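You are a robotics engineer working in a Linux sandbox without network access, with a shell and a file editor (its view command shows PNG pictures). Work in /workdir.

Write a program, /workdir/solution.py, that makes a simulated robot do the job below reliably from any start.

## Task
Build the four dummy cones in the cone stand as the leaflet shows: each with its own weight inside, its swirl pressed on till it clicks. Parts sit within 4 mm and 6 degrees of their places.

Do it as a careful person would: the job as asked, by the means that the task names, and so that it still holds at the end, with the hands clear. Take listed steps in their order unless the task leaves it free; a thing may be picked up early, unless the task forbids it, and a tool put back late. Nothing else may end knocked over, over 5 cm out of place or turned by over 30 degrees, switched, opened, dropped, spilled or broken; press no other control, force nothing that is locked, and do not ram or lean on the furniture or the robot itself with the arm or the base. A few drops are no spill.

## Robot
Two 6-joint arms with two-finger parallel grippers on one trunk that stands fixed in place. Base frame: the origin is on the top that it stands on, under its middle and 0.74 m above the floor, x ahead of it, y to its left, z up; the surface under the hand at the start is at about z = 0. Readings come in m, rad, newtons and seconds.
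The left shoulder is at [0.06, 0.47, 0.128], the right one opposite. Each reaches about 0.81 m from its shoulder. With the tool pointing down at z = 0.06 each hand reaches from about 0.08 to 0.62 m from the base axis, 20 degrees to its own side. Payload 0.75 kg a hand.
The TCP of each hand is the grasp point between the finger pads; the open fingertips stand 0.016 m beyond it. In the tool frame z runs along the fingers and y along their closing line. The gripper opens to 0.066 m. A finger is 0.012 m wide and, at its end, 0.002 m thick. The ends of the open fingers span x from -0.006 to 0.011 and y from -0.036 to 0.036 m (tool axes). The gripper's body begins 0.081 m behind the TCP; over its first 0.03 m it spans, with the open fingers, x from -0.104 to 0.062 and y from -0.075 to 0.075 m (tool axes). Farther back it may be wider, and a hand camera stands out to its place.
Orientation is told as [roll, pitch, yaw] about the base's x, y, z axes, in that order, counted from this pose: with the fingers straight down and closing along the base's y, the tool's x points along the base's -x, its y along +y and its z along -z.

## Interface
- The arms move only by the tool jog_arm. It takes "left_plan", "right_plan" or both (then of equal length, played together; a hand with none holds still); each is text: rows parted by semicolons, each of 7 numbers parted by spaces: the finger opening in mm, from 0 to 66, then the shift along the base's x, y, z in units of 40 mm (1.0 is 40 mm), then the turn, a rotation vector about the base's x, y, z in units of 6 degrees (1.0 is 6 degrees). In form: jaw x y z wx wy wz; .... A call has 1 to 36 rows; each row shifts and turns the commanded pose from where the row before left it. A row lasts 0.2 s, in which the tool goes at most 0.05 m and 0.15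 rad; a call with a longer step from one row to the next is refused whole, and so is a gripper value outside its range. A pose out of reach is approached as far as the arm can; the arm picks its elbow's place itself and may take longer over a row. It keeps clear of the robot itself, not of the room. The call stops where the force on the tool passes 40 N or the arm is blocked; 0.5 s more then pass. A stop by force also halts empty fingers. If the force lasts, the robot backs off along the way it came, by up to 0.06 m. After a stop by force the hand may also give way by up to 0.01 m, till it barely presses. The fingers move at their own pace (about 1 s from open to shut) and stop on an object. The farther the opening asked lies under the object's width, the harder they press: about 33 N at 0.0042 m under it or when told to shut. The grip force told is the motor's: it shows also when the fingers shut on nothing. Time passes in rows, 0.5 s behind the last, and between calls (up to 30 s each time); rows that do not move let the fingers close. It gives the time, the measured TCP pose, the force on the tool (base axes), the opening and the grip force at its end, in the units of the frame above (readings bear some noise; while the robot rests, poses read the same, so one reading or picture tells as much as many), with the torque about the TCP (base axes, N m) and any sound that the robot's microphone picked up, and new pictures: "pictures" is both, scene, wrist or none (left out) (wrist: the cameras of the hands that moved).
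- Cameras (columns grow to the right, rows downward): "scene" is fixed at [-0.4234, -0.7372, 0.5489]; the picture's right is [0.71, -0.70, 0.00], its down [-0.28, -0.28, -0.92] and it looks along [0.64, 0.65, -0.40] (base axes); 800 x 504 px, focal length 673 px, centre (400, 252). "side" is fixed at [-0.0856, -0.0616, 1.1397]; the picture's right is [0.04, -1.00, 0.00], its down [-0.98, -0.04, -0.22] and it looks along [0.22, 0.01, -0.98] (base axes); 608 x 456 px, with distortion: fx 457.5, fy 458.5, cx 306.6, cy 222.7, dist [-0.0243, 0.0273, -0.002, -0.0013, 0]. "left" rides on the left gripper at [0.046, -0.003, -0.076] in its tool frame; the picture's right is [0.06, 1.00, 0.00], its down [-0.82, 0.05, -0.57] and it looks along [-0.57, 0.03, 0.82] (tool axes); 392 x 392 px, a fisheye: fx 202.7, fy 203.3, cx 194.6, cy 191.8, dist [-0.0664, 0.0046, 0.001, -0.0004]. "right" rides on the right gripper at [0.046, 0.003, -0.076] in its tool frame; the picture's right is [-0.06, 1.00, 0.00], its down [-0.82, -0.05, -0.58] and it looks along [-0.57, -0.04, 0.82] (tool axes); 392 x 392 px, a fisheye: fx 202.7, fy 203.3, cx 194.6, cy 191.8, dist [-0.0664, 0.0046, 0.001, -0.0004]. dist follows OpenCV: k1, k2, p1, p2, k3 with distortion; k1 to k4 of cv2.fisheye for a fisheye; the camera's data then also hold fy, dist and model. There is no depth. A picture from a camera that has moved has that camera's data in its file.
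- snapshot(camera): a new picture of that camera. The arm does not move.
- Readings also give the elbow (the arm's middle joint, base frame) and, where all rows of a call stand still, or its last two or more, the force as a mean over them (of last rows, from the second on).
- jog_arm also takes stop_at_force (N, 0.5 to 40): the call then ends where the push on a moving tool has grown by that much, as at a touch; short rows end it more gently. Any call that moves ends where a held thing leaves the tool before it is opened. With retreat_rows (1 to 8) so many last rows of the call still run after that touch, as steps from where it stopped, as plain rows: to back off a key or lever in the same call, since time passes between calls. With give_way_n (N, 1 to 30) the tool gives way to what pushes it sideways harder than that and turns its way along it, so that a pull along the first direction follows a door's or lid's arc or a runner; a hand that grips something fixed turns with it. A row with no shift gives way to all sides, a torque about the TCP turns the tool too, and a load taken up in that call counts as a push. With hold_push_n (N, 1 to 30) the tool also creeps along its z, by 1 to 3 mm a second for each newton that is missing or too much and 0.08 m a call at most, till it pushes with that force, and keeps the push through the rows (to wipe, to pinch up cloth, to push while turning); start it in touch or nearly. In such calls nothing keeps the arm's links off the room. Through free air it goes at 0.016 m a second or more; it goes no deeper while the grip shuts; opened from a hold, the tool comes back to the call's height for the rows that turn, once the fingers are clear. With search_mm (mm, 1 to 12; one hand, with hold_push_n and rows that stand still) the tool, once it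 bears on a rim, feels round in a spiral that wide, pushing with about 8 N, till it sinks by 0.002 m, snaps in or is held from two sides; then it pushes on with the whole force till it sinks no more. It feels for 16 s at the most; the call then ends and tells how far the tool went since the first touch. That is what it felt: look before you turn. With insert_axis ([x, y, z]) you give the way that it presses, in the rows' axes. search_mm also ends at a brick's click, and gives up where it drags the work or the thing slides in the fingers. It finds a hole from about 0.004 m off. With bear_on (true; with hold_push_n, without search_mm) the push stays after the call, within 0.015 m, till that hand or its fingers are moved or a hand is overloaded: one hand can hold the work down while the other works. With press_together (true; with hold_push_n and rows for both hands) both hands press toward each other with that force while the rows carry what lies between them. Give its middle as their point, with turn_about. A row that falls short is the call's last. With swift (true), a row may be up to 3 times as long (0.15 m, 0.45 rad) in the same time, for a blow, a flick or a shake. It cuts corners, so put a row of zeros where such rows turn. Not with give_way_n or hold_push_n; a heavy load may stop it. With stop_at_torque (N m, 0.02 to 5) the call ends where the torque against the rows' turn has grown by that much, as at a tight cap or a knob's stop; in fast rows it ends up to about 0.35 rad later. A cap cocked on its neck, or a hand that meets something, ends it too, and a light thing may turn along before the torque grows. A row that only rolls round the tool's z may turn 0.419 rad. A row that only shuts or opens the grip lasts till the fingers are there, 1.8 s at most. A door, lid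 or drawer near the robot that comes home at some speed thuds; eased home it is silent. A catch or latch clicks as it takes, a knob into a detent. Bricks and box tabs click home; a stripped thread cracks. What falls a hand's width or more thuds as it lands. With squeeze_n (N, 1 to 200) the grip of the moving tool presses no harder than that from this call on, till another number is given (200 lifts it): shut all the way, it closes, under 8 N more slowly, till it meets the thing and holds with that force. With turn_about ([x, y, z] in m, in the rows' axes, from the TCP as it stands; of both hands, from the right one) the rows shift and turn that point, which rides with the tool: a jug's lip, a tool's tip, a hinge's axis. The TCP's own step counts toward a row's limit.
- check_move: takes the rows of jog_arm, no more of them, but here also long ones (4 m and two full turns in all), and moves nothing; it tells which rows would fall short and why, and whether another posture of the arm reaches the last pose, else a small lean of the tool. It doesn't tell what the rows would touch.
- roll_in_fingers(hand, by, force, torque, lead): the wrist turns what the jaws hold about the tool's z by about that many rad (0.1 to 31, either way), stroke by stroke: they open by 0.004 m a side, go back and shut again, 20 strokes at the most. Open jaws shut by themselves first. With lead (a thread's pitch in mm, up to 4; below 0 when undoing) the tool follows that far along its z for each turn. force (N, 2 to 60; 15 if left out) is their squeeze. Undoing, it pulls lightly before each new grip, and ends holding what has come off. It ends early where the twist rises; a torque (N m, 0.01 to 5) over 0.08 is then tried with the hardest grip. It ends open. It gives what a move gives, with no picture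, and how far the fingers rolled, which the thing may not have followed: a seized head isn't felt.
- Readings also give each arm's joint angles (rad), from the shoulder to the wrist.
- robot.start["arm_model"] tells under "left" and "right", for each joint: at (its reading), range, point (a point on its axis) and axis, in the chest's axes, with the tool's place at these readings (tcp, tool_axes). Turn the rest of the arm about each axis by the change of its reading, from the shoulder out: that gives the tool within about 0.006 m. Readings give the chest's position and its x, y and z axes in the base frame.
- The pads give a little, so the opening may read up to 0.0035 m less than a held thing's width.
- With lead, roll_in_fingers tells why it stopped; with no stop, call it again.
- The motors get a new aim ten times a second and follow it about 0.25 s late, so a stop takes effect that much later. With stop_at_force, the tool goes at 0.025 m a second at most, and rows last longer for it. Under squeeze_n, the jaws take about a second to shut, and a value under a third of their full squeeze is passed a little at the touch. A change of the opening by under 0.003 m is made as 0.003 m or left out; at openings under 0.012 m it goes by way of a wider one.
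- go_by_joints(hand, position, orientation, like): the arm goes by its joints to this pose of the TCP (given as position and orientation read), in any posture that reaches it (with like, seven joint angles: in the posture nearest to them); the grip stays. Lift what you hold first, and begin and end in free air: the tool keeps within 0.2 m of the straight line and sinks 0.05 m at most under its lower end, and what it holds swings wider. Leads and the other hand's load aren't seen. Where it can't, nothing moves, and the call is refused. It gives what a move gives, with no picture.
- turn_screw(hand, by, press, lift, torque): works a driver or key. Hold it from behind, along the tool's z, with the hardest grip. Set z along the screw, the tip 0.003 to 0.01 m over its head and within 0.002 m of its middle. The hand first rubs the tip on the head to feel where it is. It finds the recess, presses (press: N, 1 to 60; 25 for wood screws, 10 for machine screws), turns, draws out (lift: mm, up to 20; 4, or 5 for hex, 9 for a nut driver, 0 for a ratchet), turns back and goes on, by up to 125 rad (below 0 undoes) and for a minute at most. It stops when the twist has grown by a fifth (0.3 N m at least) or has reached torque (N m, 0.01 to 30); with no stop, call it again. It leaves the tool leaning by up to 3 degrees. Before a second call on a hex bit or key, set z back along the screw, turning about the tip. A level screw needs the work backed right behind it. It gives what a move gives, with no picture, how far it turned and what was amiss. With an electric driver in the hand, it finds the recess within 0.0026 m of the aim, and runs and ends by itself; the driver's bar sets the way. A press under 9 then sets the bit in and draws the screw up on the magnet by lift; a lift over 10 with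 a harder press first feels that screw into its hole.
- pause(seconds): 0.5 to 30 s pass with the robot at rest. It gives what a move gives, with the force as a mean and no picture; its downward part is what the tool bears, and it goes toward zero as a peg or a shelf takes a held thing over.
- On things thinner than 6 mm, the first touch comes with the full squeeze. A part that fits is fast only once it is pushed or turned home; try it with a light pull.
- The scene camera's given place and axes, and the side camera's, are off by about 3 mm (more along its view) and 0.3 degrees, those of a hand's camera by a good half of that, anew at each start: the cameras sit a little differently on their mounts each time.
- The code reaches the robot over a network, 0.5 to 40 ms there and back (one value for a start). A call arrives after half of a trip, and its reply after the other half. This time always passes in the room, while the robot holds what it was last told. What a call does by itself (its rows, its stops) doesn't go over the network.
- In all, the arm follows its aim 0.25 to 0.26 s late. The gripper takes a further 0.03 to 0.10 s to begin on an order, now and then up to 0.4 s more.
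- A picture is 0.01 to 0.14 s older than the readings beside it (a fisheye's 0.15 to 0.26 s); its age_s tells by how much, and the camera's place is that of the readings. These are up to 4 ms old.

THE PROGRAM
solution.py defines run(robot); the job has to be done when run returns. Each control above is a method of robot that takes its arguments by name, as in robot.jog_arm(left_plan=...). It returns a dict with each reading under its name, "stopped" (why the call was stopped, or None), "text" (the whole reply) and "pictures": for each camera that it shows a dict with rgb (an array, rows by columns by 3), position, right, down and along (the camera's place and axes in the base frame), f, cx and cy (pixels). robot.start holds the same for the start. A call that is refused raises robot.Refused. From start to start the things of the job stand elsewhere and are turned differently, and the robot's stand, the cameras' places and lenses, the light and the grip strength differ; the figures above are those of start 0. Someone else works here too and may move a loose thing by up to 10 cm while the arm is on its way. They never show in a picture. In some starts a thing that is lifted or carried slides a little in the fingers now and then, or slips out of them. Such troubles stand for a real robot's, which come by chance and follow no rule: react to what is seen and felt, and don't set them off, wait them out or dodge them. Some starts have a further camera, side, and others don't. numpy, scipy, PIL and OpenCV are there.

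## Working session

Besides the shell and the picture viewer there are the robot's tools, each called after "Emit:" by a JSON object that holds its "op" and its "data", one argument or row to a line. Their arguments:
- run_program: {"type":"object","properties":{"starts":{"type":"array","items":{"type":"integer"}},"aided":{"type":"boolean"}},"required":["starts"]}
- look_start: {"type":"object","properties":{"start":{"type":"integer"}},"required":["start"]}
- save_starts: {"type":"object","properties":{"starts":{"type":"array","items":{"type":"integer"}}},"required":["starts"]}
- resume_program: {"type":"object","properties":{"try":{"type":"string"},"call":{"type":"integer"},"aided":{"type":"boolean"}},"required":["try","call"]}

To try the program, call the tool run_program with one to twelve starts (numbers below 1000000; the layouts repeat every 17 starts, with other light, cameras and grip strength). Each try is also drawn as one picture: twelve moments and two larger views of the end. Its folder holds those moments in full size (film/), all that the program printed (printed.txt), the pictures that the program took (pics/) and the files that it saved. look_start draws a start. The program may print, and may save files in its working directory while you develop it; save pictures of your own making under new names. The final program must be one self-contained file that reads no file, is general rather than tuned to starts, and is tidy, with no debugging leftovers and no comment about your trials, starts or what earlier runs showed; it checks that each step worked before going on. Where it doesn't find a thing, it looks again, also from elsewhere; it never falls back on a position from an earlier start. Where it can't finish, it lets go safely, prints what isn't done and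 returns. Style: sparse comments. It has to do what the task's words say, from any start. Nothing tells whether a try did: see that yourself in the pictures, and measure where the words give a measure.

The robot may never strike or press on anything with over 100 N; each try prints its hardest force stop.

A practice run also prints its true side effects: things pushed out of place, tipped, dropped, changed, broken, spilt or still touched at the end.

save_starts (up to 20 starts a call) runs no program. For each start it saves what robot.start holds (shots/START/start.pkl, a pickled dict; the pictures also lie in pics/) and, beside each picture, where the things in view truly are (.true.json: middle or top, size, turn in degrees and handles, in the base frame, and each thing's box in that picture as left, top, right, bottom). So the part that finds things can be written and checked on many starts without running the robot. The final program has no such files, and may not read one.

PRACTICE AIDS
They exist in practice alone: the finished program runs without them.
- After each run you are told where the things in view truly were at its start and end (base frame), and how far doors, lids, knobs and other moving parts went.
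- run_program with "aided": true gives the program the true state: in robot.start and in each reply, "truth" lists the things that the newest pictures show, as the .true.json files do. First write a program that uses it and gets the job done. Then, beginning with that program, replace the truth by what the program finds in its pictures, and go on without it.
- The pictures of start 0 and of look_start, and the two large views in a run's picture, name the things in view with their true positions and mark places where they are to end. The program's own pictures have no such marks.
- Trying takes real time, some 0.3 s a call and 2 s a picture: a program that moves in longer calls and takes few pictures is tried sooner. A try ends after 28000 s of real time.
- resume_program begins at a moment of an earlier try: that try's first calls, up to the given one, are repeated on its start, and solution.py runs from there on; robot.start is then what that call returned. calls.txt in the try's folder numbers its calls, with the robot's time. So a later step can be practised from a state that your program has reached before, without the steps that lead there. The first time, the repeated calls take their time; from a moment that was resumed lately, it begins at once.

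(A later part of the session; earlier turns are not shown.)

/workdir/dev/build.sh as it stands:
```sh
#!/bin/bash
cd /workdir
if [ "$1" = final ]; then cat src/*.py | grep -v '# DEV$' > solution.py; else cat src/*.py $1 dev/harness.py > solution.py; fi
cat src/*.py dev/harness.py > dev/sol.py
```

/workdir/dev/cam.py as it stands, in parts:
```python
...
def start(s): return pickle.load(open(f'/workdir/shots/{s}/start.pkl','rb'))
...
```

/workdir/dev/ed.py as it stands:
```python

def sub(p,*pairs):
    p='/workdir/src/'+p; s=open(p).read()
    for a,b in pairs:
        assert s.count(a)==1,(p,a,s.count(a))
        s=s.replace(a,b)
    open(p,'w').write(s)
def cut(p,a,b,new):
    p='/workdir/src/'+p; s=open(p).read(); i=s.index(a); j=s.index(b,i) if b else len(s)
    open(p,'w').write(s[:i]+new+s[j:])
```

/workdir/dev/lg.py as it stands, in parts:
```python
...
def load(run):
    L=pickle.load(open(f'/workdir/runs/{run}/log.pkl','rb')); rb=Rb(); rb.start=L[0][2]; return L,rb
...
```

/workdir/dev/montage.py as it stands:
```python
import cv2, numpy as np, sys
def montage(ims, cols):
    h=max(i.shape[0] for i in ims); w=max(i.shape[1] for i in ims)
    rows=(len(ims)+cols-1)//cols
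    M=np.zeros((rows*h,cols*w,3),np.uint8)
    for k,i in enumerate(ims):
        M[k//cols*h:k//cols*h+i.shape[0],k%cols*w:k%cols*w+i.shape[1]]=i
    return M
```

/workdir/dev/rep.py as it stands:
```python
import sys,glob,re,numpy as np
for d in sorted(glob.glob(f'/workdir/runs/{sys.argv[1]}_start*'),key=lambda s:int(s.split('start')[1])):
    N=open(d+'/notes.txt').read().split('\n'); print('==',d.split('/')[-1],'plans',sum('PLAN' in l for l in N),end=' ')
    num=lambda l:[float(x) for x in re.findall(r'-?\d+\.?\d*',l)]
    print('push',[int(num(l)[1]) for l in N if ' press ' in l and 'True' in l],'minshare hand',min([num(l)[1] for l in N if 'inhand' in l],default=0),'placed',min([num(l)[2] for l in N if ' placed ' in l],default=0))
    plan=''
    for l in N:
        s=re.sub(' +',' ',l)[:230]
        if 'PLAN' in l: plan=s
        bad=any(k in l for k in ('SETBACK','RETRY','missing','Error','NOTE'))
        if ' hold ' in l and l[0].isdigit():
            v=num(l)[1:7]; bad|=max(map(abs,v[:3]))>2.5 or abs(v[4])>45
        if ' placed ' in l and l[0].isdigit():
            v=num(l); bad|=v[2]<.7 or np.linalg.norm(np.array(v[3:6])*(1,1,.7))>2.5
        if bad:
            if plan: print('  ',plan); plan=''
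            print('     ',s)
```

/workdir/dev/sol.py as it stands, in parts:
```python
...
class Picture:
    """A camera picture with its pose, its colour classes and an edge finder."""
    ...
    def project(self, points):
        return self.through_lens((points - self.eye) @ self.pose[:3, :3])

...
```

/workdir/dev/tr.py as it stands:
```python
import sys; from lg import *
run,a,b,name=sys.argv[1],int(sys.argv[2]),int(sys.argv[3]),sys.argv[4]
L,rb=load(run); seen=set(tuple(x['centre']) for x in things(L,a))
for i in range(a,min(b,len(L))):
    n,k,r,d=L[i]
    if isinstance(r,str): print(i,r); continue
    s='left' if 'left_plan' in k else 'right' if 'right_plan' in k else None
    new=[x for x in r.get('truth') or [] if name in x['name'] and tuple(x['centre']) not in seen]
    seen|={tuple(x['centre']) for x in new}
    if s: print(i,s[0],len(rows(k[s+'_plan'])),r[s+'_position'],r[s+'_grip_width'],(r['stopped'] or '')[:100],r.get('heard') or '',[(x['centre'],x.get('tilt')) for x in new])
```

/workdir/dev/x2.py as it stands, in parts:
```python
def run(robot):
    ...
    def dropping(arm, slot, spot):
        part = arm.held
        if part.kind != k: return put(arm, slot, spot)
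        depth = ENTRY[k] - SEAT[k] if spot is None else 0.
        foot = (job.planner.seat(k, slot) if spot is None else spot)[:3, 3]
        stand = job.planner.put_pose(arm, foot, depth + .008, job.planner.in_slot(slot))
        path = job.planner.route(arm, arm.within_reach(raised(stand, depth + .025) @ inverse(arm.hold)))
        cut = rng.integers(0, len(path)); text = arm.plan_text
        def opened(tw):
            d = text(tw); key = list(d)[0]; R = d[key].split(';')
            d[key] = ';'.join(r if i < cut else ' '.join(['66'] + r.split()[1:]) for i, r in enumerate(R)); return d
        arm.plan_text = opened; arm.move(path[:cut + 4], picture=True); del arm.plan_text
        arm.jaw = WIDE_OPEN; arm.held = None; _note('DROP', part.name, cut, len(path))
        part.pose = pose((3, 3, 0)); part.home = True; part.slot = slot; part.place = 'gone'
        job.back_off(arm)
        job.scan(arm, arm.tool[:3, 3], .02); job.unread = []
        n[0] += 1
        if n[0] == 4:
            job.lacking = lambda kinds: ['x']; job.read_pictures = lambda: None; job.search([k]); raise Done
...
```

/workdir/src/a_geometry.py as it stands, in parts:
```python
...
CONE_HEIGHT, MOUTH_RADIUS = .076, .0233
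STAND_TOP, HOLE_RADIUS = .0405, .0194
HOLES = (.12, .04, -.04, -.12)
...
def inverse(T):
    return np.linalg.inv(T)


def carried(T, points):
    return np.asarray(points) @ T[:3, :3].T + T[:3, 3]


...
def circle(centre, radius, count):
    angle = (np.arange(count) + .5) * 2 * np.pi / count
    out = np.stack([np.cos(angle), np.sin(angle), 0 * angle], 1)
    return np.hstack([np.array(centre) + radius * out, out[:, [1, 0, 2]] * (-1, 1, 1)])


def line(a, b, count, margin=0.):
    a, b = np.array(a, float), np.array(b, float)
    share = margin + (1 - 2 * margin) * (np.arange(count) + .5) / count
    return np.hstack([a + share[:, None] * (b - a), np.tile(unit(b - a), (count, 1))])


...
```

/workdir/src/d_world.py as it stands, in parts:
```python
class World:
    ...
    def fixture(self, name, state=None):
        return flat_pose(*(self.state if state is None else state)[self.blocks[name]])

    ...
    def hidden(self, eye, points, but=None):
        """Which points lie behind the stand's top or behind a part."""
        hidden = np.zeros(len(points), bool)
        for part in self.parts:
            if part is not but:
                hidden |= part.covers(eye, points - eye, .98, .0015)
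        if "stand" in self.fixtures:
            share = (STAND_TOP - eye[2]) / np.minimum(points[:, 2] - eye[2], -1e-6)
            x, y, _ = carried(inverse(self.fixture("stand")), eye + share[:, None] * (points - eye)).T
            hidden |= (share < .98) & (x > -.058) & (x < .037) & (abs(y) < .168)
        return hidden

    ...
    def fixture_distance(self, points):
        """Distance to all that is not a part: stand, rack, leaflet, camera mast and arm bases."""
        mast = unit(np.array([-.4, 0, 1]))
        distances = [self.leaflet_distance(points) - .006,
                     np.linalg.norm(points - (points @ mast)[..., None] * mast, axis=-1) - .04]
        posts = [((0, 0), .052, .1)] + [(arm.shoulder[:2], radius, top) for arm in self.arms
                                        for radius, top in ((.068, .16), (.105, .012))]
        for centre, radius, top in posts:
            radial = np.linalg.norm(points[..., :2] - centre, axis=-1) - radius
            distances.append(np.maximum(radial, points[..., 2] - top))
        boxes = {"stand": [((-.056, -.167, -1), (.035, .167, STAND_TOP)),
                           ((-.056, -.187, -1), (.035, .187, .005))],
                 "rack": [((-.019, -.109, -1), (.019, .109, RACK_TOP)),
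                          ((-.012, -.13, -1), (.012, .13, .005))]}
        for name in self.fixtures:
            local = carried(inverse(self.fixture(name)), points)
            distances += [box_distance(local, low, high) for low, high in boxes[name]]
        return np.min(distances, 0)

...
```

Emit:
{"op": "run_program", "data": {
  "starts": [0,5,6,8],
  "aided": true
}}

```text
start 0: the program ran to its end; ended at 256 s after 120 calls; force stops 5, the hardest at 56 N; side effects: none; picture: runs/012_start0/film.png
truly, at the start (base frame, m): dummy cone middle [0.172, 0.286, 0.038], turned 152.0 degrees; ballast weight middle [0.105, -0.03, 0.044], turned -90.0 degrees; dummy cone middle [0.02, 0.132, 0.038], turned 28.0 degrees; ballast weight middle [0.105, 0.09, 0.044], turned -90.0 degrees; dummy cone middle [0.024, 0.253, 0.038], turned 25.0 degrees; ballast weight middle [0.105, -0.09, 0.044], turned -90.0 degrees; dummy cone middle [0.135, 0.188, 0.038], turned -63.0 degrees; ballast weight middle [0.105, 0.03, 0.044], turned -90.0 degrees; dummy swirl middle [0.124, -0.27, 0.035], turned 35.0 degrees; dummy swirl middle [0.092, -0.167, 0.035], turned -178.0 degrees; dummy swirl middle [0.345, -0.146, 0.035], turned -160.0 degrees; dummy swirl middle [0.262, -0.376, 0.035], turned -30.0 degrees
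truly, at the end (base frame, m): dummy cone middle [0.241, 0.212, 0.025], turned 138.0 degrees; ballast weight middle [0.105, -0.03, 0.044], turned -90.0 degrees; dummy cone middle [0.149, 0.064, 0.038], turned -71.0 degrees; ballast weight middle [0.105, 0.09, 0.044], turned -92.0 degrees; dummy cone middle [0.239, 0.04, 0.043], turned 67.0 degrees; ballast weight middle [0.105, -0.09, 0.044], turned -90.0 degrees; dummy cone middle [0.09, 0.179, 0.023], turned -85.0 degrees; ballast weight middle [0.105, 0.03, 0.044], turned -90.0 degrees; dummy swirl middle [0.124, -0.27, 0.035], turned 35.0 degrees; dummy swirl middle [0.092, -0.167, 0.035], turned -178.0 degrees; dummy swirl middle [0.345, -0.146, 0.035], turned -160.0 degrees; dummy swirl middle [0.262, -0.376, 0.035], turned -30.0 degrees
home: 4

start 5: the program ran to its end; ended at 165 s after 68 calls; force stops 0; side effects: none; picture: runs/012_start5/film.png
truly, at the start (base frame, m): dummy cone middle [0.088, 0.073, 0.038], turned -46.0 degrees; ballast weight middle [0.205, -0.03, 0.044], turned -90.0 degrees; dummy cone middle [0.165, 0.204, 0.038], turned -77.0 degrees; ballast weight middle [0.205, 0.09, 0.044], turned -90.0 degrees; dummy cone middle [0.421, 0.297, 0.038], turned -147.0 degrees; ballast weight middle [0.205, -0.09, 0.044], turned -90.0 degrees; dummy cone middle [0.014, 0.208, 0.038], turned 134.0 degrees; ballast weight middle [0.205, 0.03, 0.044], turned -90.0 degrees; dummy swirl middle [0.417, -0.12, 0.035], turned 4.0 degrees; dummy swirl middle [0.302, -0.261, 0.035], turned -148.0 degrees; dummy swirl middle [0.195, -0.272, 0.035], turned -173.0 degrees; dummy swirl middle [0.079, -0.115, 0.035], turned 100.0 degrees; leaflet middle [0.582, 0.028, 0.133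], turned -92.0 degrees
truly, at the end (base frame, m): dummy cone middle [0.204, -0.213, 0.023], turned 108.0 degrees; ballast weight middle [0.205, -0.03, 0.044], turned -90.0 degrees; dummy cone middle [0.215, 0.133, 0.023], turned -119.0 degrees; ballast weight middle [0.205, 0.09, 0.044], turned -90.0 degrees; dummy cone middle [0.394, 0.213, 0.023], turned -108.0 degrees; ballast weight middle [0.205, -0.09, 0.044], turned -90.0 degrees; dummy cone middle [0.072, 0.127, 0.023], turned 175.0 degrees; ballast weight middle [0.205, 0.03, 0.044], turned -90.0 degrees; dummy swirl middle [0.417, -0.12, 0.035], turned 4.0 degrees; dummy swirl middle [0.302, -0.261, 0.035], turned -148.0 degrees; dummy swirl middle [0.195, -0.272, 0.035], turned -173.0 degrees; dummy swirl middle [0.079, -0.115, 0.035], turned 100.0 degrees

start 6: the program ran to its end; ended at 151 s after 65 calls; force stops 0; side effects: none; picture: runs/012_start6/film.png
truly, at the start (base frame, m): dummy cone middle [0.371, 0.211, 0.038], turned 102.0 degrees; ballast weight middle [0.155, -0.03, 0.044], turned -90.0 degrees; dummy cone middle [0.202, 0.404, 0.038], turned -49.0 degrees; ballast weight middle [0.155, 0.09, 0.044], turned -90.0 degrees; dummy cone middle [0.034, 0.11, 0.038], turned 133.0 degrees; ballast weight middle [0.155, -0.09, 0.044], turned -90.0 degrees; dummy cone middle [0.196, 0.279, 0.038], turned 93.0 degrees; ballast weight middle [0.155, 0.03, 0.044], turned -90.0 degrees; dummy swirl middle [0.257, -0.382, 0.035], turned 109.0 degrees; dummy swirl middle [0.118, -0.189, 0.035], turned -140.0 degrees; dummy swirl middle [0.343, -0.308, 0.035], turned -158.0 degrees; dummy swirl middle [0.464, -0.19, 0.035], turned -83.0 degrees; leaflet middle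 [0.562, 0.074, 0.133], turned -91.0 degrees
truly, at the end (base frame, m): dummy cone middle [0.403, 0.164, 0.023], turned 52.0 degrees; ballast weight middle [0.155, -0.03, 0.044], turned -90.0 degrees; dummy cone middle [0.271, 0.318, 0.038], turned -60.0 degrees; ballast weight middle [0.155, 0.09, 0.044], turned -90.0 degrees; dummy cone middle [-0.028, 0.146, 0.023], turned 113.0 degrees; ballast weight middle [0.155, -0.09, 0.044], turned -90.0 degrees; dummy cone middle [0.141, 0.256, 0.023], turned 109.0 degrees; ballast weight middle [0.155, 0.03, 0.044], turned -90.0 degrees; dummy swirl middle [0.257, -0.382, 0.035], turned 109.0 degrees; dummy swirl middle [0.118, -0.189, 0.035], turned -140.0 degrees; dummy swirl middle [0.343, -0.308, 0.035], turned -158.0 degrees; dummy swirl middle [0.464, -0.19, 0.035], turned -83.0 degrees

start 8: the program ran to its end; ended at 148 s after 64 calls; force stops 0; side effects: none; picture: runs/012_start8/film.png
truly, at the start (base frame, m): dummy cone middle [0.115, 0.324, 0.038], turned 164.0 degrees; ballast weight middle [0.255, 0.02, 0.044], turned -90.0 degrees; dummy cone middle [0.198, 0.301, 0.038], turned -84.0 degrees; ballast weight middle [0.255, 0.14, 0.044], turned -90.0 degrees; dummy cone middle [0.142, 0.154, 0.038], turned -6.0 degrees; ballast weight middle [0.255, -0.04, 0.044], turned -90.0 degrees; dummy cone middle [0.287, 0.315, 0.038], turned 123.0 degrees; ballast weight middle [0.255, 0.08, 0.044], turned -90.0 degrees; dummy swirl middle [0.517, -0.223, 0.035], turned 158.0 degrees; dummy swirl middle [0.128, -0.179, 0.035], turned 108.0 degrees; dummy swirl middle [0.464, 0.105, 0.035], turned 180.0 degrees; dummy swirl middle [0.353, -0.192, 0.035], turned -87.0 degrees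; leaflet middle [0.623, 0.138, 0.133], turned -85.0 degrees
truly, at the end (base frame, m): dummy cone middle [0.39, 0.171, 0.043], turned -175.0 degrees; ballast weight middle [0.255, 0.02, 0.044], turned -90.0 degrees; dummy cone middle [0.299, 0.243, 0.023], turned -125.0 degrees; ballast weight middle [0.255, 0.14, 0.044], turned -90.0 degrees; dummy cone middle [0.143, 0.155, 0.038], turned -2.0 degrees; ballast weight middle [0.255, -0.04, 0.044], turned -90.0 degrees; dummy cone middle [0.397, 0.34, 0.038], turned -138.0 degrees; ballast weight middle [0.255, 0.08, 0.044], turned -90.0 degrees; dummy swirl middle [0.517, -0.223, 0.035], turned 158.0 degrees; dummy swirl middle [0.128, -0.179, 0.035], turned 108.0 degrees; dummy swirl middle [0.464, 0.105, 0.035], turned 180.0 degrees; dummy swirl middle [0.353, -0.192, 0.035], turned -87.0 degrees
```

```bash
cd /workdir; python3 dev/rep.py 012 | cut -c1-150 | head -24; sed -i 's/part.pose = pose((3, 3, 0)); part.home = True; part.slot = slot; part.place = .gone./&; job.world.update_parts0 = job.world.update_parts/; s/        if part.kind != k: return put(arm, slot, spot)/        if part.kind != k or slot is None: return put(arm, slot, spot)/' dev/x2.py; (echo "DROPKIND = 1"; cat dev/x2.py) > dev/x2k.py; bash dev/build.sh dev/x2k.py
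```

```text
== 012_start0 plans 6 push [] minshare hand 0 placed 0
   23 PLAN cone 1 0.0 left 0 None
      24 SETBACK the cone needs another grip [None, None]
   49 PLAN cone 0 0.7 left -10 None
      51 missing cone [184.5 308.4 -0.7]
      51 SETBACK the cone is not where it was [None, None]
   52 PLAN cone 0 0.0 left 0 None
      66 RETRY the right arm was stopped on its way None
      66 SETBACK the right arm was stopped on its way [None, 'stopped in row 5 (right hand): the force on the tool passed its limit at 44 N (the readi
      79 SETBACK the left arm was stopped on its way ['stopped in row 11 (left hand): the force on the tool passed its limit at 51 N (the readings are
      92 SETBACK the left arm was stopped on its way ['stopped in row 11 (left hand): the force on the tool passed its limit at 52 N (the readings are
      105 SETBACK the left arm was stopped on its way ['stopped in row 11 (left hand): the force on the tool passed its limit at 50 N (the readings ar
      118 SETBACK the left arm was stopped on its way ['stopped in row 11 (left hand): the force on the tool passed its limit at 56 N (the readings ar
== 012_start5 plans 4 push [] minshare hand 0 placed 0
== 012_start6 plans 4 push [] minshare hand 0 placed 0
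== 012_start8 plans 4 push [] minshare hand 0 placed 0
```

Emit:
{"op": "run_program", "data": {
  "starts": [4,5,6,8,14],
  "aided": true
}}

```text
start 4: the program ran to its end; ended at 274 s after 125 calls; force stops 0; side effects: none; picture: runs/013_start4/film.png
truly, at the start (base frame, m): dummy cone middle [0.342, 0.272, 0.038], turned -141.0 degrees; ballast weight middle [0.205, 0.02, 0.044], turned -90.0 degrees; dummy cone middle [0.25, 0.397, 0.038], turned 72.0 degrees; ballast weight middle [0.205, 0.14, 0.044], turned -90.0 degrees; dummy cone middle [0.337, 0.423, 0.038], turned 113.0 degrees; ballast weight middle [0.205, -0.04, 0.044], turned -90.0 degrees; dummy cone middle [0.123, 0.18, 0.038], turned -23.0 degrees; ballast weight middle [0.205, 0.08, 0.044], turned -90.0 degrees; dummy swirl middle [0.434, -0.152, 0.035], turned 179.0 degrees; dummy swirl middle [0.346, -0.239, 0.035], turned -133.0 degrees; dummy swirl middle [0.44, 0.112, 0.035], turned 75.0 degrees; dummy swirl middle [0.342, -0.363, 0.035], turned 31.0 degrees; leaflet middle [0.591, 0.071, 0.133], turned -88.0 degrees
truly, at the end (base frame, m): dummy cone middle [0.34, 0.089, 0.043], turned -170.0 degrees; ballast weight middle [0.244, 0.081, 0.009], turned 12.0 degrees; dummy cone middle [0.341, 0.17, 0.043], turned 43.0 degrees; ballast weight middle [0.127, 0.201, 0.009], turned -125.0 degrees; dummy cone middle [0.339, 0.01, 0.043], turned 68.0 degrees; ballast weight middle [0.233, -0.054, 0.021], turned -135.0 degrees; dummy cone middle [0.34, -0.07, 0.043], turned -8.0 degrees; ballast weight middle [0.308, -0.019, 0.081], turned -108.0 degrees; dummy swirl middle [0.434, -0.152, 0.035], turned 179.0 degrees; dummy swirl middle [0.346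, -0.239, 0.035], turned -133.0 degrees; dummy swirl middle [0.44, 0.112, 0.035], turned 75.0 degrees; dummy swirl middle [0.342, -0.363, 0.035], turned 31.0 degrees

start 5: the program ran to its end; ended at 295 s after 135 calls; force stops 0; side effects: none; picture: runs/013_start5/film.png
truly, at the start (base frame, m): dummy cone middle [0.088, 0.073, 0.038], turned -46.0 degrees; ballast weight middle [0.205, -0.03, 0.044], turned -90.0 degrees; dummy cone middle [0.165, 0.204, 0.038], turned -77.0 degrees; ballast weight middle [0.205, 0.09, 0.044], turned -90.0 degrees; dummy cone middle [0.421, 0.297, 0.038], turned -147.0 degrees; ballast weight middle [0.205, -0.09, 0.044], turned -90.0 degrees; dummy cone middle [0.014, 0.208, 0.038], turned 134.0 degrees; ballast weight middle [0.205, 0.03, 0.044], turned -90.0 degrees; dummy swirl middle [0.417, -0.12, 0.035], turned 4.0 degrees; dummy swirl middle [0.302, -0.261, 0.035], turned -148.0 degrees; dummy swirl middle [0.195, -0.272, 0.035], turned -173.0 degrees; dummy swirl middle [0.079, -0.115, 0.035], turned 100.0 degrees; leaflet middle [0.582, 0.028, 0.133], turned -92.0 degrees
truly, at the end (base frame, m): dummy cone middle [0.34, -0.04, 0.043], turned -63.0 degrees; ballast weight middle [0.24, 0.019, 0.009], turned 11.0 degrees; dummy cone middle [0.339, 0.121, 0.043], turned -48.0 degrees; ballast weight middle [0.062, 0.216, 0.009], turned -31.0 degrees; dummy cone middle [0.34, 0.039, 0.043], turned -176.0 degrees; ballast weight middle [0.228, -0.025, 0.022], turned -157.0 degrees; dummy cone middle [0.341, -0.12, 0.043], turned 179.0 degrees; ballast weight middle [0.271, -0.01, 0.009], turned 17.0 degrees; dummy swirl middle [0.417, -0.12, 0.035], turned 4.0 degrees; dummy swirl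 middle [0.302, -0.261, 0.035], turned -148.0 degrees; dummy swirl middle [0.195, -0.272, 0.035], turned -173.0 degrees; dummy swirl middle [0.079, -0.115, 0.035], turned 100.0 degrees

start 6: the program ran to its end; ended at 287 s after 136 calls; force stops 0; side effects: none; picture: runs/013_start6/film.png
truly, at the start (base frame, m): dummy cone middle [0.371, 0.211, 0.038], turned 102.0 degrees; ballast weight middle [0.155, -0.03, 0.044], turned -90.0 degrees; dummy cone middle [0.202, 0.404, 0.038], turned -49.0 degrees; ballast weight middle [0.155, 0.09, 0.044], turned -90.0 degrees; dummy cone middle [0.034, 0.11, 0.038], turned 133.0 degrees; ballast weight middle [0.155, -0.09, 0.044], turned -90.0 degrees; dummy cone middle [0.196, 0.279, 0.038], turned 93.0 degrees; ballast weight middle [0.155, 0.03, 0.044], turned -90.0 degrees; dummy swirl middle [0.257, -0.382, 0.035], turned 109.0 degrees; dummy swirl middle [0.118, -0.189, 0.035], turned -140.0 degrees; dummy swirl middle [0.343, -0.308, 0.035], turned -158.0 degrees; dummy swirl middle [0.464, -0.19, 0.035], turned -83.0 degrees; leaflet middle [0.562, 0.074, 0.133], turned -91.0 degrees
truly, at the end (base frame, m): dummy cone middle [0.29, -0.121, 0.043], turned 72.0 degrees; ballast weight middle [-0.169, 0.124, 0.009], turned 159.0 degrees; dummy cone middle [0.289, 0.12, 0.043], turned -78.0 degrees; ballast weight middle [0.209, 0.045, 0.009], turned -32.0 degrees; dummy cone middle [0.289, 0.04, 0.043], turned 165.0 degrees; ballast weight middle [0.155, -0.09, 0.044], turned -93.0 degrees; dummy cone middle [0.29, -0.041, 0.043], turned 93.0 degrees; ballast weight middle [0.261, -0.07, 0.07], turned -96.0 degrees; dummy swirl middle [0.257, -0.382, 0.035], turned 109.0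 degrees; dummy swirl middle [0.118, -0.189, 0.035], turned -140.0 degrees; dummy swirl middle [0.343, -0.308, 0.035], turned -158.0 degrees; dummy swirl middle [0.464, -0.19, 0.035], turned -83.0 degrees

start 8: the program ran to its end; ended at 265 s after 128 calls; force stops 0; side effects: none; picture: runs/013_start8/film.png
truly, at the start (base frame, m): dummy cone middle [0.115, 0.324, 0.038], turned 164.0 degrees; ballast weight middle [0.255, 0.02, 0.044], turned -90.0 degrees; dummy cone middle [0.198, 0.301, 0.038], turned -84.0 degrees; ballast weight middle [0.255, 0.14, 0.044], turned -90.0 degrees; dummy cone middle [0.142, 0.154, 0.038], turned -6.0 degrees; ballast weight middle [0.255, -0.04, 0.044], turned -90.0 degrees; dummy cone middle [0.287, 0.315, 0.038], turned 123.0 degrees; ballast weight middle [0.255, 0.08, 0.044], turned -90.0 degrees; dummy swirl middle [0.517, -0.223, 0.035], turned 158.0 degrees; dummy swirl middle [0.128, -0.179, 0.035], turned 108.0 degrees; dummy swirl middle [0.464, 0.105, 0.035], turned 180.0 degrees; dummy swirl middle [0.353, -0.192, 0.035], turned -87.0 degrees; leaflet middle [0.623, 0.138, 0.133], turned -85.0 degrees
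truly, at the end (base frame, m): dummy cone middle [0.39, 0.17, 0.043], turned -180.0 degrees; ballast weight middle [0.468, 0.198, 0.009], turned 121.0 degrees; dummy cone middle [0.39, 0.091, 0.043], turned -84.0 degrees; ballast weight middle [0.247, 0.082, 0.029], turned -81.0 degrees; dummy cone middle [0.39, 0.011, 0.043], turned 9.0 degrees; ballast weight middle [0.255, -0.04, 0.044], turned -88.0 degrees; dummy cone middle [0.389, -0.07, 0.043], turned 93.0 degrees; ballast weight middle [0.288, 0.059, 0.04], turned -96.0 degrees; dummy swirl middle [0.517, -0.223, 0.035], turned 158.0 degrees; dummy swirl middle [0.128, -0.179, 0.035], turned 108.0 degrees; dummy swirl middle [0.466, 0.103, 0.035], turned 180.0 degrees; dummy swirl middle [0.353, -0.192, 0.035], turned -87.0 degrees

start 14: the program ran to its end; ended at 367 s after 167 calls; force stops 0; side effects: none; picture: runs/013_start14/film.png
truly, at the start (base frame, m): dummy cone middle [0.215, 0.283, 0.038], turned 71.0 degrees; ballast weight middle [0.255, -0.03, 0.044], turned -90.0 degrees; dummy cone middle [0.502, 0.065, 0.038], turned 104.0 degrees; ballast weight middle [0.255, 0.09, 0.044], turned -90.0 degrees; dummy cone middle [0.143, 0.085, 0.038], turned -12.0 degrees; ballast weight middle [0.255, -0.09, 0.044], turned -90.0 degrees; dummy cone middle [0.351, 0.284, 0.038], turned -145.0 degrees; ballast weight middle [0.255, 0.03, 0.044], turned -90.0 degrees; dummy swirl middle [0.132, -0.346, 0.035], turned -17.0 degrees; dummy swirl middle [0.284, -0.243, 0.035], turned 100.0 degrees; dummy swirl middle [0.495, -0.209, 0.035], turned -105.0 degrees; dummy swirl middle [0.146, -0.229, 0.035], turned -100.0 degrees; leaflet middle [0.655, -0.082, 0.133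], turned -92.0 degrees
truly, at the end (base frame, m): dummy cone middle [0.39, -0.119, 0.043], turned 3.0 degrees; ballast weight middle [0.344, 0.045, 0.081], turned -69.0 degrees; dummy cone middle [0.39, 0.119, 0.043], turned 104.0 degrees; ballast weight middle [0.285, 0.162, 0.009], turned 8.0 degrees; dummy cone middle [0.389, -0.04, 0.043], turned -21.0 degrees; ballast weight middle [0.316, -0.013, 0.009], turned -155.0 degrees; dummy cone middle [0.389, 0.04, 0.043], turned -158.0 degrees; ballast weight middle [0.373, -0.08, 0.081], turned -126.0 degrees; dummy swirl middle [0.132, -0.346, 0.035], turned -17.0 degrees; dummy swirl middle [0.284, -0.243, 0.035], turned 100.0 degrees; dummy swirl middle [0.495, -0.209, 0.035], turned -105.0 degrees; dummy swirl middle [0.146, -0.229, 0.035], turned -100.0 degrees
```

```bash
cd /workdir/dev; python3 tr.py 012_start0 60 82 dummy | cut -c1-200; python3 - <<'E'
from lg import *
L,rb=load('012_start0'); print(L[66][2]['stopped']); print(L[79][2]['stopped']); print(L[79][2]['text'][:400])
ims=[]
for i in 65,66,78,79:
    for s,p in (L[i][2].get('pictures') or {}).items(): ims.append(np.ascontiguousarray(np.array(p['rgb'])[...,::-1]))
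cv2.imwrite('../v/a.png',montage(ims,4))
E
grep -E "^(6[0-9]|7[0-9]) " ../runs/012_start0/notes.txt | cut -c1-150 | grep -v track
```

```text
60 l 2 [0.2457, 0.1009, 0.1453] 0.0658   []
61 l 5 [0.2367, 0.119, 0.2236] 0.0658   []
62 l 19 [0.3064, 0.5442, 0.2253] 0.0658   []
65 r 11 [0.5326, -0.4822, 0.2387] 0.066   []
66 r 11 [0.5304, -0.4738, 0.2418] 0.066 stopped in row 5 (right hand): the force on the tool passed its limit at 44 N (the readings are from  []
67 r 2 [0.5278, -0.474, 0.245] 0.066   []
68 r 10 [0.289, -0.5534, 0.2311] 0.066   []
71 r 11 [0.5295, -0.48, 0.2375] 0.066   []
72 r 11 [0.4989, -0.2439, 0.2444] 0.066   []
73 r 11 [0.3375, -0.0597, 0.2397] 0.066   []
74 r 12 [0.0958, -0.1003, 0.2615] 0.066   []
75 r 9 [0.0867, -0.2815, 0.2534] 0.066   []
76 r 10 [0.2498, -0.3769, 0.2426] 0.066   []
77 r 10 [0.2257, -0.5972, 0.2474] 0.066   []
78 r 3 [0.2823, -0.5508, 0.2196] 0.066   []
79 l 11 [0.5312, 0.4729, 0.2396] 0.0658 stopped in row 11 (left hand): the force on the tool passed its limit at 51 N (the readings are from  []
80 l 2 [0.5281, 0.4734, 0.2432] 0.0658   []
81 l 9 [0.3044, 0.5429, 0.2328] 0.0658   []
stopped in row 5 (right hand): the force on the tool passed its limit at 44 N (the readings are from after the stop); the commanded pose is now the measured one
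stopped in row 11 (left hand): the force on the tool passed its limit at 51 N (the readings are from after the stop); the commanded pose is now the measured one
time: 175.1
left_position: [0.5312, 0.4729, 0.2396]
left_orientation: [0.037, -0.011, 0.028]
left_wrist_force: [0.1, -0.4, 6.4]
left_mean force: [-19.76, 0.37, -2.99]
left_ft_torque: [0.03, -1.16, 0.02]
left_grip_width: 0.0658
left_finger_force: 0.0
left_joint angles: [0.009, 0.415, 0.0, 0.953, -0.037, 1.766, 0.03]
left_elbow: [0.236, 0.4679, 0.3792]
right_position: [0.2824, -0.5505, 0.2187]
right
60 route 0.15 113 3
61 route 0.22 124 19
64 route 0.23 137 9
65 route 0.24 28 9
66 RETRY the right arm was stopped on its way None
66 SETBACK the right arm was stopped on its way [None, 'stopped in row 5 (right hand): the force on the tool passed its limit at 44 N (the readings ar
67 route 0.22 124 10
70 route 0.23 138 9
71 route 0.24 29 9
72 route 0.25 31 9
73 route 0.25 111 10
74 route 0.25 109 7
75 route 0.25 113 8
76 route 0.25 125 8
77 route 0.22 124 3
78 route 0.23 133 9
79 SETBACK the left arm was stopped on its way ['stopped in row 11 (left hand): the force on the tool passed its limit at 51 N (the readings are from 
```

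View /workdir/v/a.png

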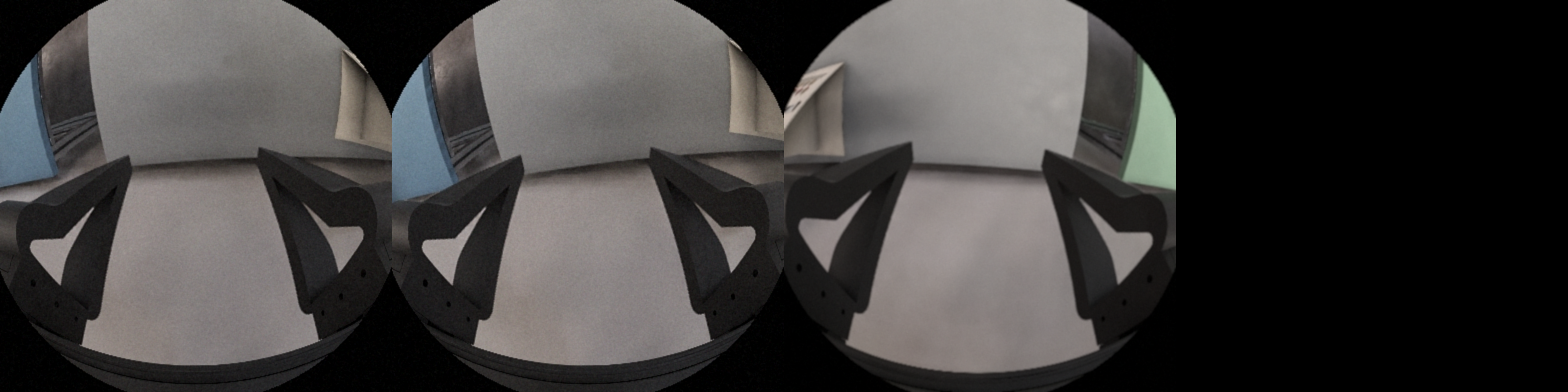

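```bash
cd /workdir/dev; cat > t6.py <<'E'
from lg import *; import json,glob
ims=[]
for s in range(17):
    fs=glob.glob(f'/workdir/shots/{s}/start.pkl')
    if not fs: continue
    st=pickle.load(open(fs[0],'rb')); p=Picture(st['pictures']['scene'])
    T=sum([json.load(open(f)) if isinstance(json.load(open(f)),list) else json.load(open(f))['things'] for f in glob.glob(f'/workdir/shots/{s}/pics/*true.json')],[])
    w=[t for t in T if 'weight' in t['name']]; key='centre' if 'centre' in w[0] else 'middle'
    x=w[0][key][0]+.1345
    im=np.ascontiguousarray(p.rgb[...,::-1].astype(np.uint8))
    for u in p.project(line((x+.395,-.6,0),(x+.395,.7,0),40)[:,:3]): cv2.circle(im,(int(u[0]),int(u[1])),2,(0,0,255),-1)
    ims.append(cv2.resize(im[130:400,200:],None,fx=.5,fy=.5,interpolation=cv2.INTER_AREA))
cv2.imwrite('../v/a.png',montage(ims,5)); print(len(ims))
E
python3 t6.py; python3 - <<'E'
from ed import *
sub('d_world.py',('"""Distance to all that is not a part: stand, rack, leaflet, camera mast and arm bases."""','"""Distance to the stand, the rack, the leaflet, the wall, the mast and the arms\' bases."""'),
("""        for name in self.fixtures:
            local = carried(inverse(self.fixture(name)), points)
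""","""        if "stand" in self.fixtures:
            distances.append(self.fixture("stand")[0, 3] + STAND_TO_WALL - points[..., 0])
        for name in self.fixtures:
            local = carried(inverse(self.fixture(name)), points)
"""))
sub('a_geometry.py',("STAND_TOP, HOLE_RADIUS = .0405, .0194","STAND_TOP, HOLE_RADIUS, STAND_TO_WALL = .0405, .0194, .385"))
E
cd ..; (echo "DROPKIND = 2"; cat dev/x2.py) > dev/x2k.py; bash dev/build.sh dev/x2k.py
```

```text
17
```

View /workdir/v/a.png

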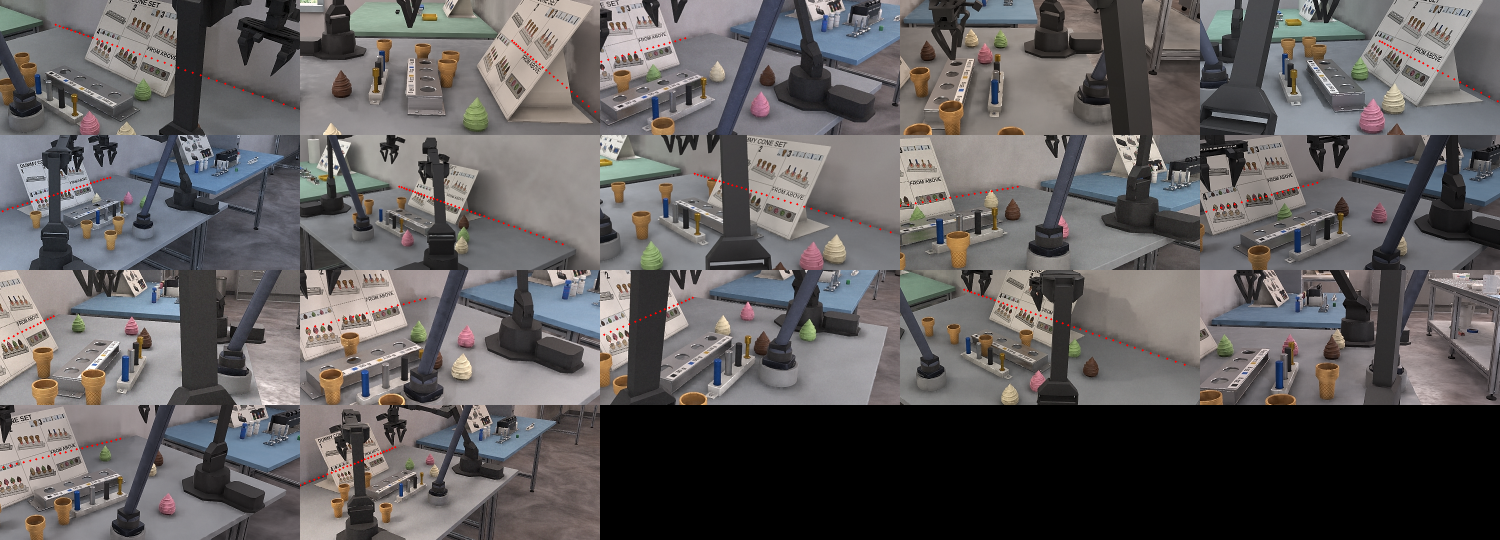

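Emit:
{"op": "run_program", "data": {
  "starts": [0,5,8,12,15],
  "aided": true
}}

```text
start 0: the program ran to its end; ended at 410 s after 192 calls; force stops 0; side effects: dc swirl on the floor; picture: runs/014_start0/film.png
truly, at the start (base frame, m): dummy cone middle [0.172, 0.286, 0.038], turned 152.0 degrees; ballast weight middle [0.105, -0.03, 0.044], turned -90.0 degrees; dummy cone middle [0.02, 0.132, 0.038], turned 28.0 degrees; ballast weight middle [0.105, 0.09, 0.044], turned -90.0 degrees; dummy cone middle [0.024, 0.253, 0.038], turned 25.0 degrees; ballast weight middle [0.105, -0.09, 0.044], turned -90.0 degrees; dummy cone middle [0.135, 0.188, 0.038], turned -63.0 degrees; ballast weight middle [0.105, 0.03, 0.044], turned -90.0 degrees; dummy swirl middle [0.124, -0.27, 0.035], turned 35.0 degrees; dummy swirl middle [0.092, -0.167, 0.035], turned -178.0 degrees; dummy swirl middle [0.345, -0.146, 0.035], turned -160.0 degrees; dummy swirl middle [0.262, -0.376, 0.035], turned -30.0 degrees
truly, at the end (base frame, m): dummy cone middle [0.24, 0.04, 0.043], turned 137.0 degrees; ballast weight middle [0.24, 0.119, 0.049], turned -60.0 degrees; dummy cone middle [0.239, -0.12, 0.043], turned -5.0 degrees; dummy cone middle [0.24, 0.119, 0.043], turned 70.0 degrees; ballast weight middle [0.239, -0.04, 0.049], turned -105.0 degrees; dummy cone middle [0.239, -0.04, 0.043], turned -63.0 degrees; ballast weight middle [0.239, -0.12, 0.049], turned -120.0 degrees; dummy swirl middle [0.129, -0.248, 0.035], turned 36.0 degrees; dummy swirl middle [0.24, 0.04, 0.109], turned 166.0 degrees; dummy swirl middle [0.593, -0.415, 0.024], turned 85.0 degrees

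start 5: the program ran to its end; ended at 419 s after 202 calls; force stops 0; side effects: none; picture: runs/014_start5/film.png
truly, at the start (base frame, m): dummy cone middle [0.088, 0.073, 0.038], turned -46.0 degrees; ballast weight middle [0.205, -0.03, 0.044], turned -90.0 degrees; dummy cone middle [0.165, 0.204, 0.038], turned -77.0 degrees; ballast weight middle [0.205, 0.09, 0.044], turned -90.0 degrees; dummy cone middle [0.421, 0.297, 0.038], turned -147.0 degrees; ballast weight middle [0.205, -0.09, 0.044], turned -90.0 degrees; dummy cone middle [0.014, 0.208, 0.038], turned 134.0 degrees; ballast weight middle [0.205, 0.03, 0.044], turned -90.0 degrees; dummy swirl middle [0.417, -0.12, 0.035], turned 4.0 degrees; dummy swirl middle [0.302, -0.261, 0.035], turned -148.0 degrees; dummy swirl middle [0.195, -0.272, 0.035], turned -173.0 degrees; dummy swirl middle [0.079, -0.115, 0.035], turned 100.0 degrees; leaflet middle [0.582, 0.028, 0.133], turned -92.0 degrees
truly, at the end (base frame, m): dummy cone middle [0.339, -0.04, 0.043], turned -61.0 degrees; ballast weight middle [0.339, 0.121, 0.049], turned -60.0 degrees; dummy cone middle [0.339, 0.121, 0.043], turned -47.0 degrees; ballast weight middle [0.339, 0.04, 0.049], turned -75.0 degrees; dummy cone middle [0.339, 0.04, 0.043], turned -177.0 degrees; ballast weight middle [0.339, -0.04, 0.049], turned -106.0 degrees; dummy cone middle [0.34, -0.119, 0.043], turned 175.0 degrees; ballast weight middle [0.34, -0.119, 0.049], turned -120.0 degrees; dummy swirl middle [0.355, 0.111, 0.12], turned -64.0 degrees; dummy swirl middle [0.315, -0.25, 0.035], turned -142.0 degrees; dummy swirl middle [0.314, -0.431, 0.024], turned -45.0 degrees; dummy swirl middle [0.256, -0.095, 0.035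], turned 81.0 degrees

start 8: the program ran to its end; ended at 421 s after 217 calls; force stops 0; side effects: none; picture: runs/014_start8/film.png
truly, at the start (base frame, m): dummy cone middle [0.115, 0.324, 0.038], turned 164.0 degrees; ballast weight middle [0.255, 0.02, 0.044], turned -90.0 degrees; dummy cone middle [0.198, 0.301, 0.038], turned -84.0 degrees; ballast weight middle [0.255, 0.14, 0.044], turned -90.0 degrees; dummy cone middle [0.142, 0.154, 0.038], turned -6.0 degrees; ballast weight middle [0.255, -0.04, 0.044], turned -90.0 degrees; dummy cone middle [0.287, 0.315, 0.038], turned 123.0 degrees; ballast weight middle [0.255, 0.08, 0.044], turned -90.0 degrees; dummy swirl middle [0.517, -0.223, 0.035], turned 158.0 degrees; dummy swirl middle [0.128, -0.179, 0.035], turned 108.0 degrees; dummy swirl middle [0.464, 0.105, 0.035], turned 180.0 degrees; dummy swirl middle [0.353, -0.192, 0.035], turned -87.0 degrees; leaflet middle [0.623, 0.138, 0.133], turned -85.0 degrees
truly, at the end (base frame, m): dummy cone middle [0.39, 0.169, 0.043], turned 178.0 degrees; ballast weight middle [0.39, 0.169, 0.049], turned -74.0 degrees; dummy cone middle [0.391, 0.09, 0.043], turned -81.0 degrees; ballast weight middle [0.391, 0.089, 0.049], turned -71.0 degrees; dummy cone middle [0.389, 0.01, 0.043], turned 6.0 degrees; ballast weight middle [0.389, 0.01, 0.049], turned -74.0 degrees; dummy cone middle [0.391, -0.07, 0.043], turned 93.0 degrees; ballast weight middle [0.391, -0.071, 0.049], turned -120.0 degrees; dummy swirl middle [0.573, -0.313, 0.022], turned -119.0 degrees; dummy swirl middle [0.304, 0.051, 0.022], turned 162.0 degrees; dummy swirl middle [0.48, -0.032, 0.022], turned 110.0 degrees; dummy swirl middle [0.365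, -0.173, 0.035], turned -87.0 degrees

start 12: the program ran to its end; ended at 406 s after 196 calls; force stops 0; side effects: none; picture: runs/014_start12/film.png
truly, at the start (base frame, m): dummy cone middle [0.069, 0.307, 0.038], turned -163.0 degrees; ballast weight middle [0.105, 0.02, 0.044], turned -90.0 degrees; dummy cone middle [0.232, 0.319, 0.038], turned -83.0 degrees; ballast weight middle [0.105, 0.14, 0.044], turned -90.0 degrees; dummy cone middle [0.37, 0.26, 0.038], turned -144.0 degrees; ballast weight middle [0.105, -0.04, 0.044], turned -90.0 degrees; dummy cone middle [0.348, 0.367, 0.038], turned 166.0 degrees; ballast weight middle [0.105, 0.08, 0.044], turned -90.0 degrees; dummy swirl middle [0.273, -0.212, 0.035], turned -63.0 degrees; dummy swirl middle [0.267, -0.413, 0.035], turned 155.0 degrees; dummy swirl middle [0.006, -0.322, 0.035], turned -108.0 degrees; dummy swirl middle [0.095, -0.135, 0.035], turned 94.0 degrees; leaflet middle [0.506, -0.008, 0.133], turned -87.0 degrees
truly, at the end (base frame, m): dummy cone middle [0.239, 0.17, 0.043], turned -132.0 degrees; ballast weight middle [0.239, 0.17, 0.049], turned -60.0 degrees; dummy cone middle [0.24, 0.089, 0.043], turned -98.0 degrees; ballast weight middle [0.241, 0.089, 0.049], turned -75.0 degrees; dummy cone middle [0.24, -0.07, 0.043], turned 171.0 degrees; ballast weight middle [0.24, 0.01, 0.049], turned -74.0 degrees; dummy cone middle [0.24, 0.011, 0.043], turned 106.0 degrees; ballast weight middle [0.241, -0.069, 0.049], turned -120.0 degrees; dummy swirl middle [0.36, 0.002, 0.022], turned -104.0 degrees; dummy swirl middle [0.355, -0.192, 0.035], turned -172.0 degrees; dummy swirl middle [0.146, -0.063, 0.022], turned 8.0 degrees; dummy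 swirl middle [0.096, -0.131, 0.035], turned 94.0 degrees

start 15: the program ran to its end; ended at 441 s after 220 calls; force stops 0; side effects: none; picture: runs/014_start15/film.png
truly, at the start (base frame, m): dummy cone middle [0.145, 0.214, 0.038], turned 22.0 degrees; ballast weight middle [0.205, -0.08, 0.044], turned -90.0 degrees; dummy cone middle [0.188, 0.101, 0.038], turned -74.0 degrees; ballast weight middle [0.205, 0.04, 0.044], turned -90.0 degrees; dummy cone middle [0.294, 0.287, 0.038], turned -71.0 degrees; ballast weight middle [0.205, -0.14, 0.044], turned -90.0 degrees; dummy cone middle [0.36, 0.391, 0.038], turned 177.0 degrees; ballast weight middle [0.205, -0.02, 0.044], turned -90.0 degrees; dummy swirl middle [0.291, -0.375, 0.035], turned 8.0 degrees; dummy swirl middle [0.042, -0.21, 0.035], turned -54.0 degrees; dummy swirl middle [0.532, -0.32, 0.035], turned 104.0 degrees; dummy swirl middle [0.348, -0.478, 0.035], turned -21.0 degrees; leaflet middle [0.507, 0.056, 0.133], turned -81.0 degrees
truly, at the end (base frame, m): dummy cone middle [0.34, -0.011, 0.043], turned 37.0 degrees; ballast weight middle [0.34, 0.069, 0.049], turned -75.0 degrees; dummy cone middle [0.34, -0.09, 0.043], turned -91.0 degrees; ballast weight middle [0.34, -0.011, 0.049], turned -105.0 degrees; dummy cone middle [0.34, -0.169, 0.043], turned -145.0 degrees; ballast weight middle [0.34, -0.09, 0.049], turned -89.0 degrees; dummy cone middle [0.34, 0.069, 0.043], turned 131.0 degrees; ballast weight middle [0.34, -0.169, 0.049], turned -121.0 degrees; dummy swirl middle [0.339, -0.311, 0.035], turned 14.0 degrees; dummy swirl middle [0.252, -0.027, 0.035], turned -105.0 degrees; dummy swirl middle [0.487, -0.223, 0.035], turned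 119.0 degrees; dummy swirl middle [0.351, -0.482, 0.035], turned -22.0 degrees
```

```bash
cd /workdir/dev; python3 - <<'E'
from lg import *; import glob
ims=[]
for d in sorted(glob.glob('../runs/01[234]_*')):
    run=d.split('/')[-1]; L,rb=load(run); kind={'2':'cone','3':'weight','4':'swirl'}[run[2]]
    T={}
    for n,k,r,dt in L[-8:]:
        for x in r.get('truth') or []:
            if x['name'].endswith(kind): T[tuple(np.round(x['centre'],2))]=x
    print(run,[(x['centre'][2],x.get('tilt')) for x in T.values()], list(rb.start['pictures']))
    for l in open(d+'/notes.txt'):
        if 'DROP' in l and kind!='cone':
            i=int(l.split()[0])
            for j in range(i+1,i+5):
                P=L[j][2].get('pictures')
                if P: 
                    im=np.ascontiguousarray(np.array(list(P.values())[0]['rgb'])[:250,30:362,::-1]); cv2.putText(im,run[2:3]+run[9:]+' %d '%j+l.split()[2],(2,12),0,.45,(0,255,255)); ims.append(im); break
cv2.imwrite('../v/a.png',montage(ims[:20],5)); cv2.imwrite('../v/b.png',montage(ims[20:],5))
E
```

```text
012_start0 [(0.025, 84), (0.038, 0), (0.043, 0), (0.023, 79)] ['scene', 'right', 'left', 'side']
012_start5 [(0.023, 79), (0.023, 80), (0.023, 79), (0.023, 79)] ['scene', 'right', 'left', 'side']
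012_start6 [(0.023, 79), (0.038, 0), (0.023, 79), (0.023, 79)] ['scene', 'right', 'left', 'side']
012_start8 [(0.043, 0), (0.023, 79), (0.038, 0), (0.038, 180)] ['scene', 'right', 'left', 'side']
013_start14 [(0.081, 0), (0.009, 90), (0.009, 90), (0.081, 0)] ['scene', 'right', 'left', 'side']
013_start4 [(0.009, 90), (0.009, 90), (0.021, 109), (0.081, 0)] ['scene', 'right', 'left', 'side']
013_start5 [(0.009, 90), (0.009, 90), (0.022, 70), (0.009, 90)] ['scene', 'right', 'left', 'side']
013_start6 [(0.009, 90), (0.009, 90), (0.044, 0), (0.07, 56)] ['scene', 'right', 'left', 'side']
013_start8 [(0.009, 90), (0.029, 90), (0.044, 0), (0.04, 0)] ['scene', 'right', 'left', 'side']
014_start0 [(0.035, 0), (0.109, 0), (0.024, 99)] ['scene', 'right', 'left', 'side']
014_start12 [(0.022, 117), (0.035, 0), (0.022, 116), (0.035, 0)] ['scene', 'right', 'left', 'side']
014_start15 [(0.035, 0), (0.035, 0), (0.035, 0), (0.035, 0)] ['scene', 'right', 'left', 'side']
014_start5 [(0.12, 16), (0.035, 0), (0.024, 99), (0.035, 0)] ['scene', 'right', 'left', 'side']
014_start8 [(0.022, 117), (0.022, 117), (0.022, 117), (0.035, 0)] ['scene', 'right', 'left', 'side']
```

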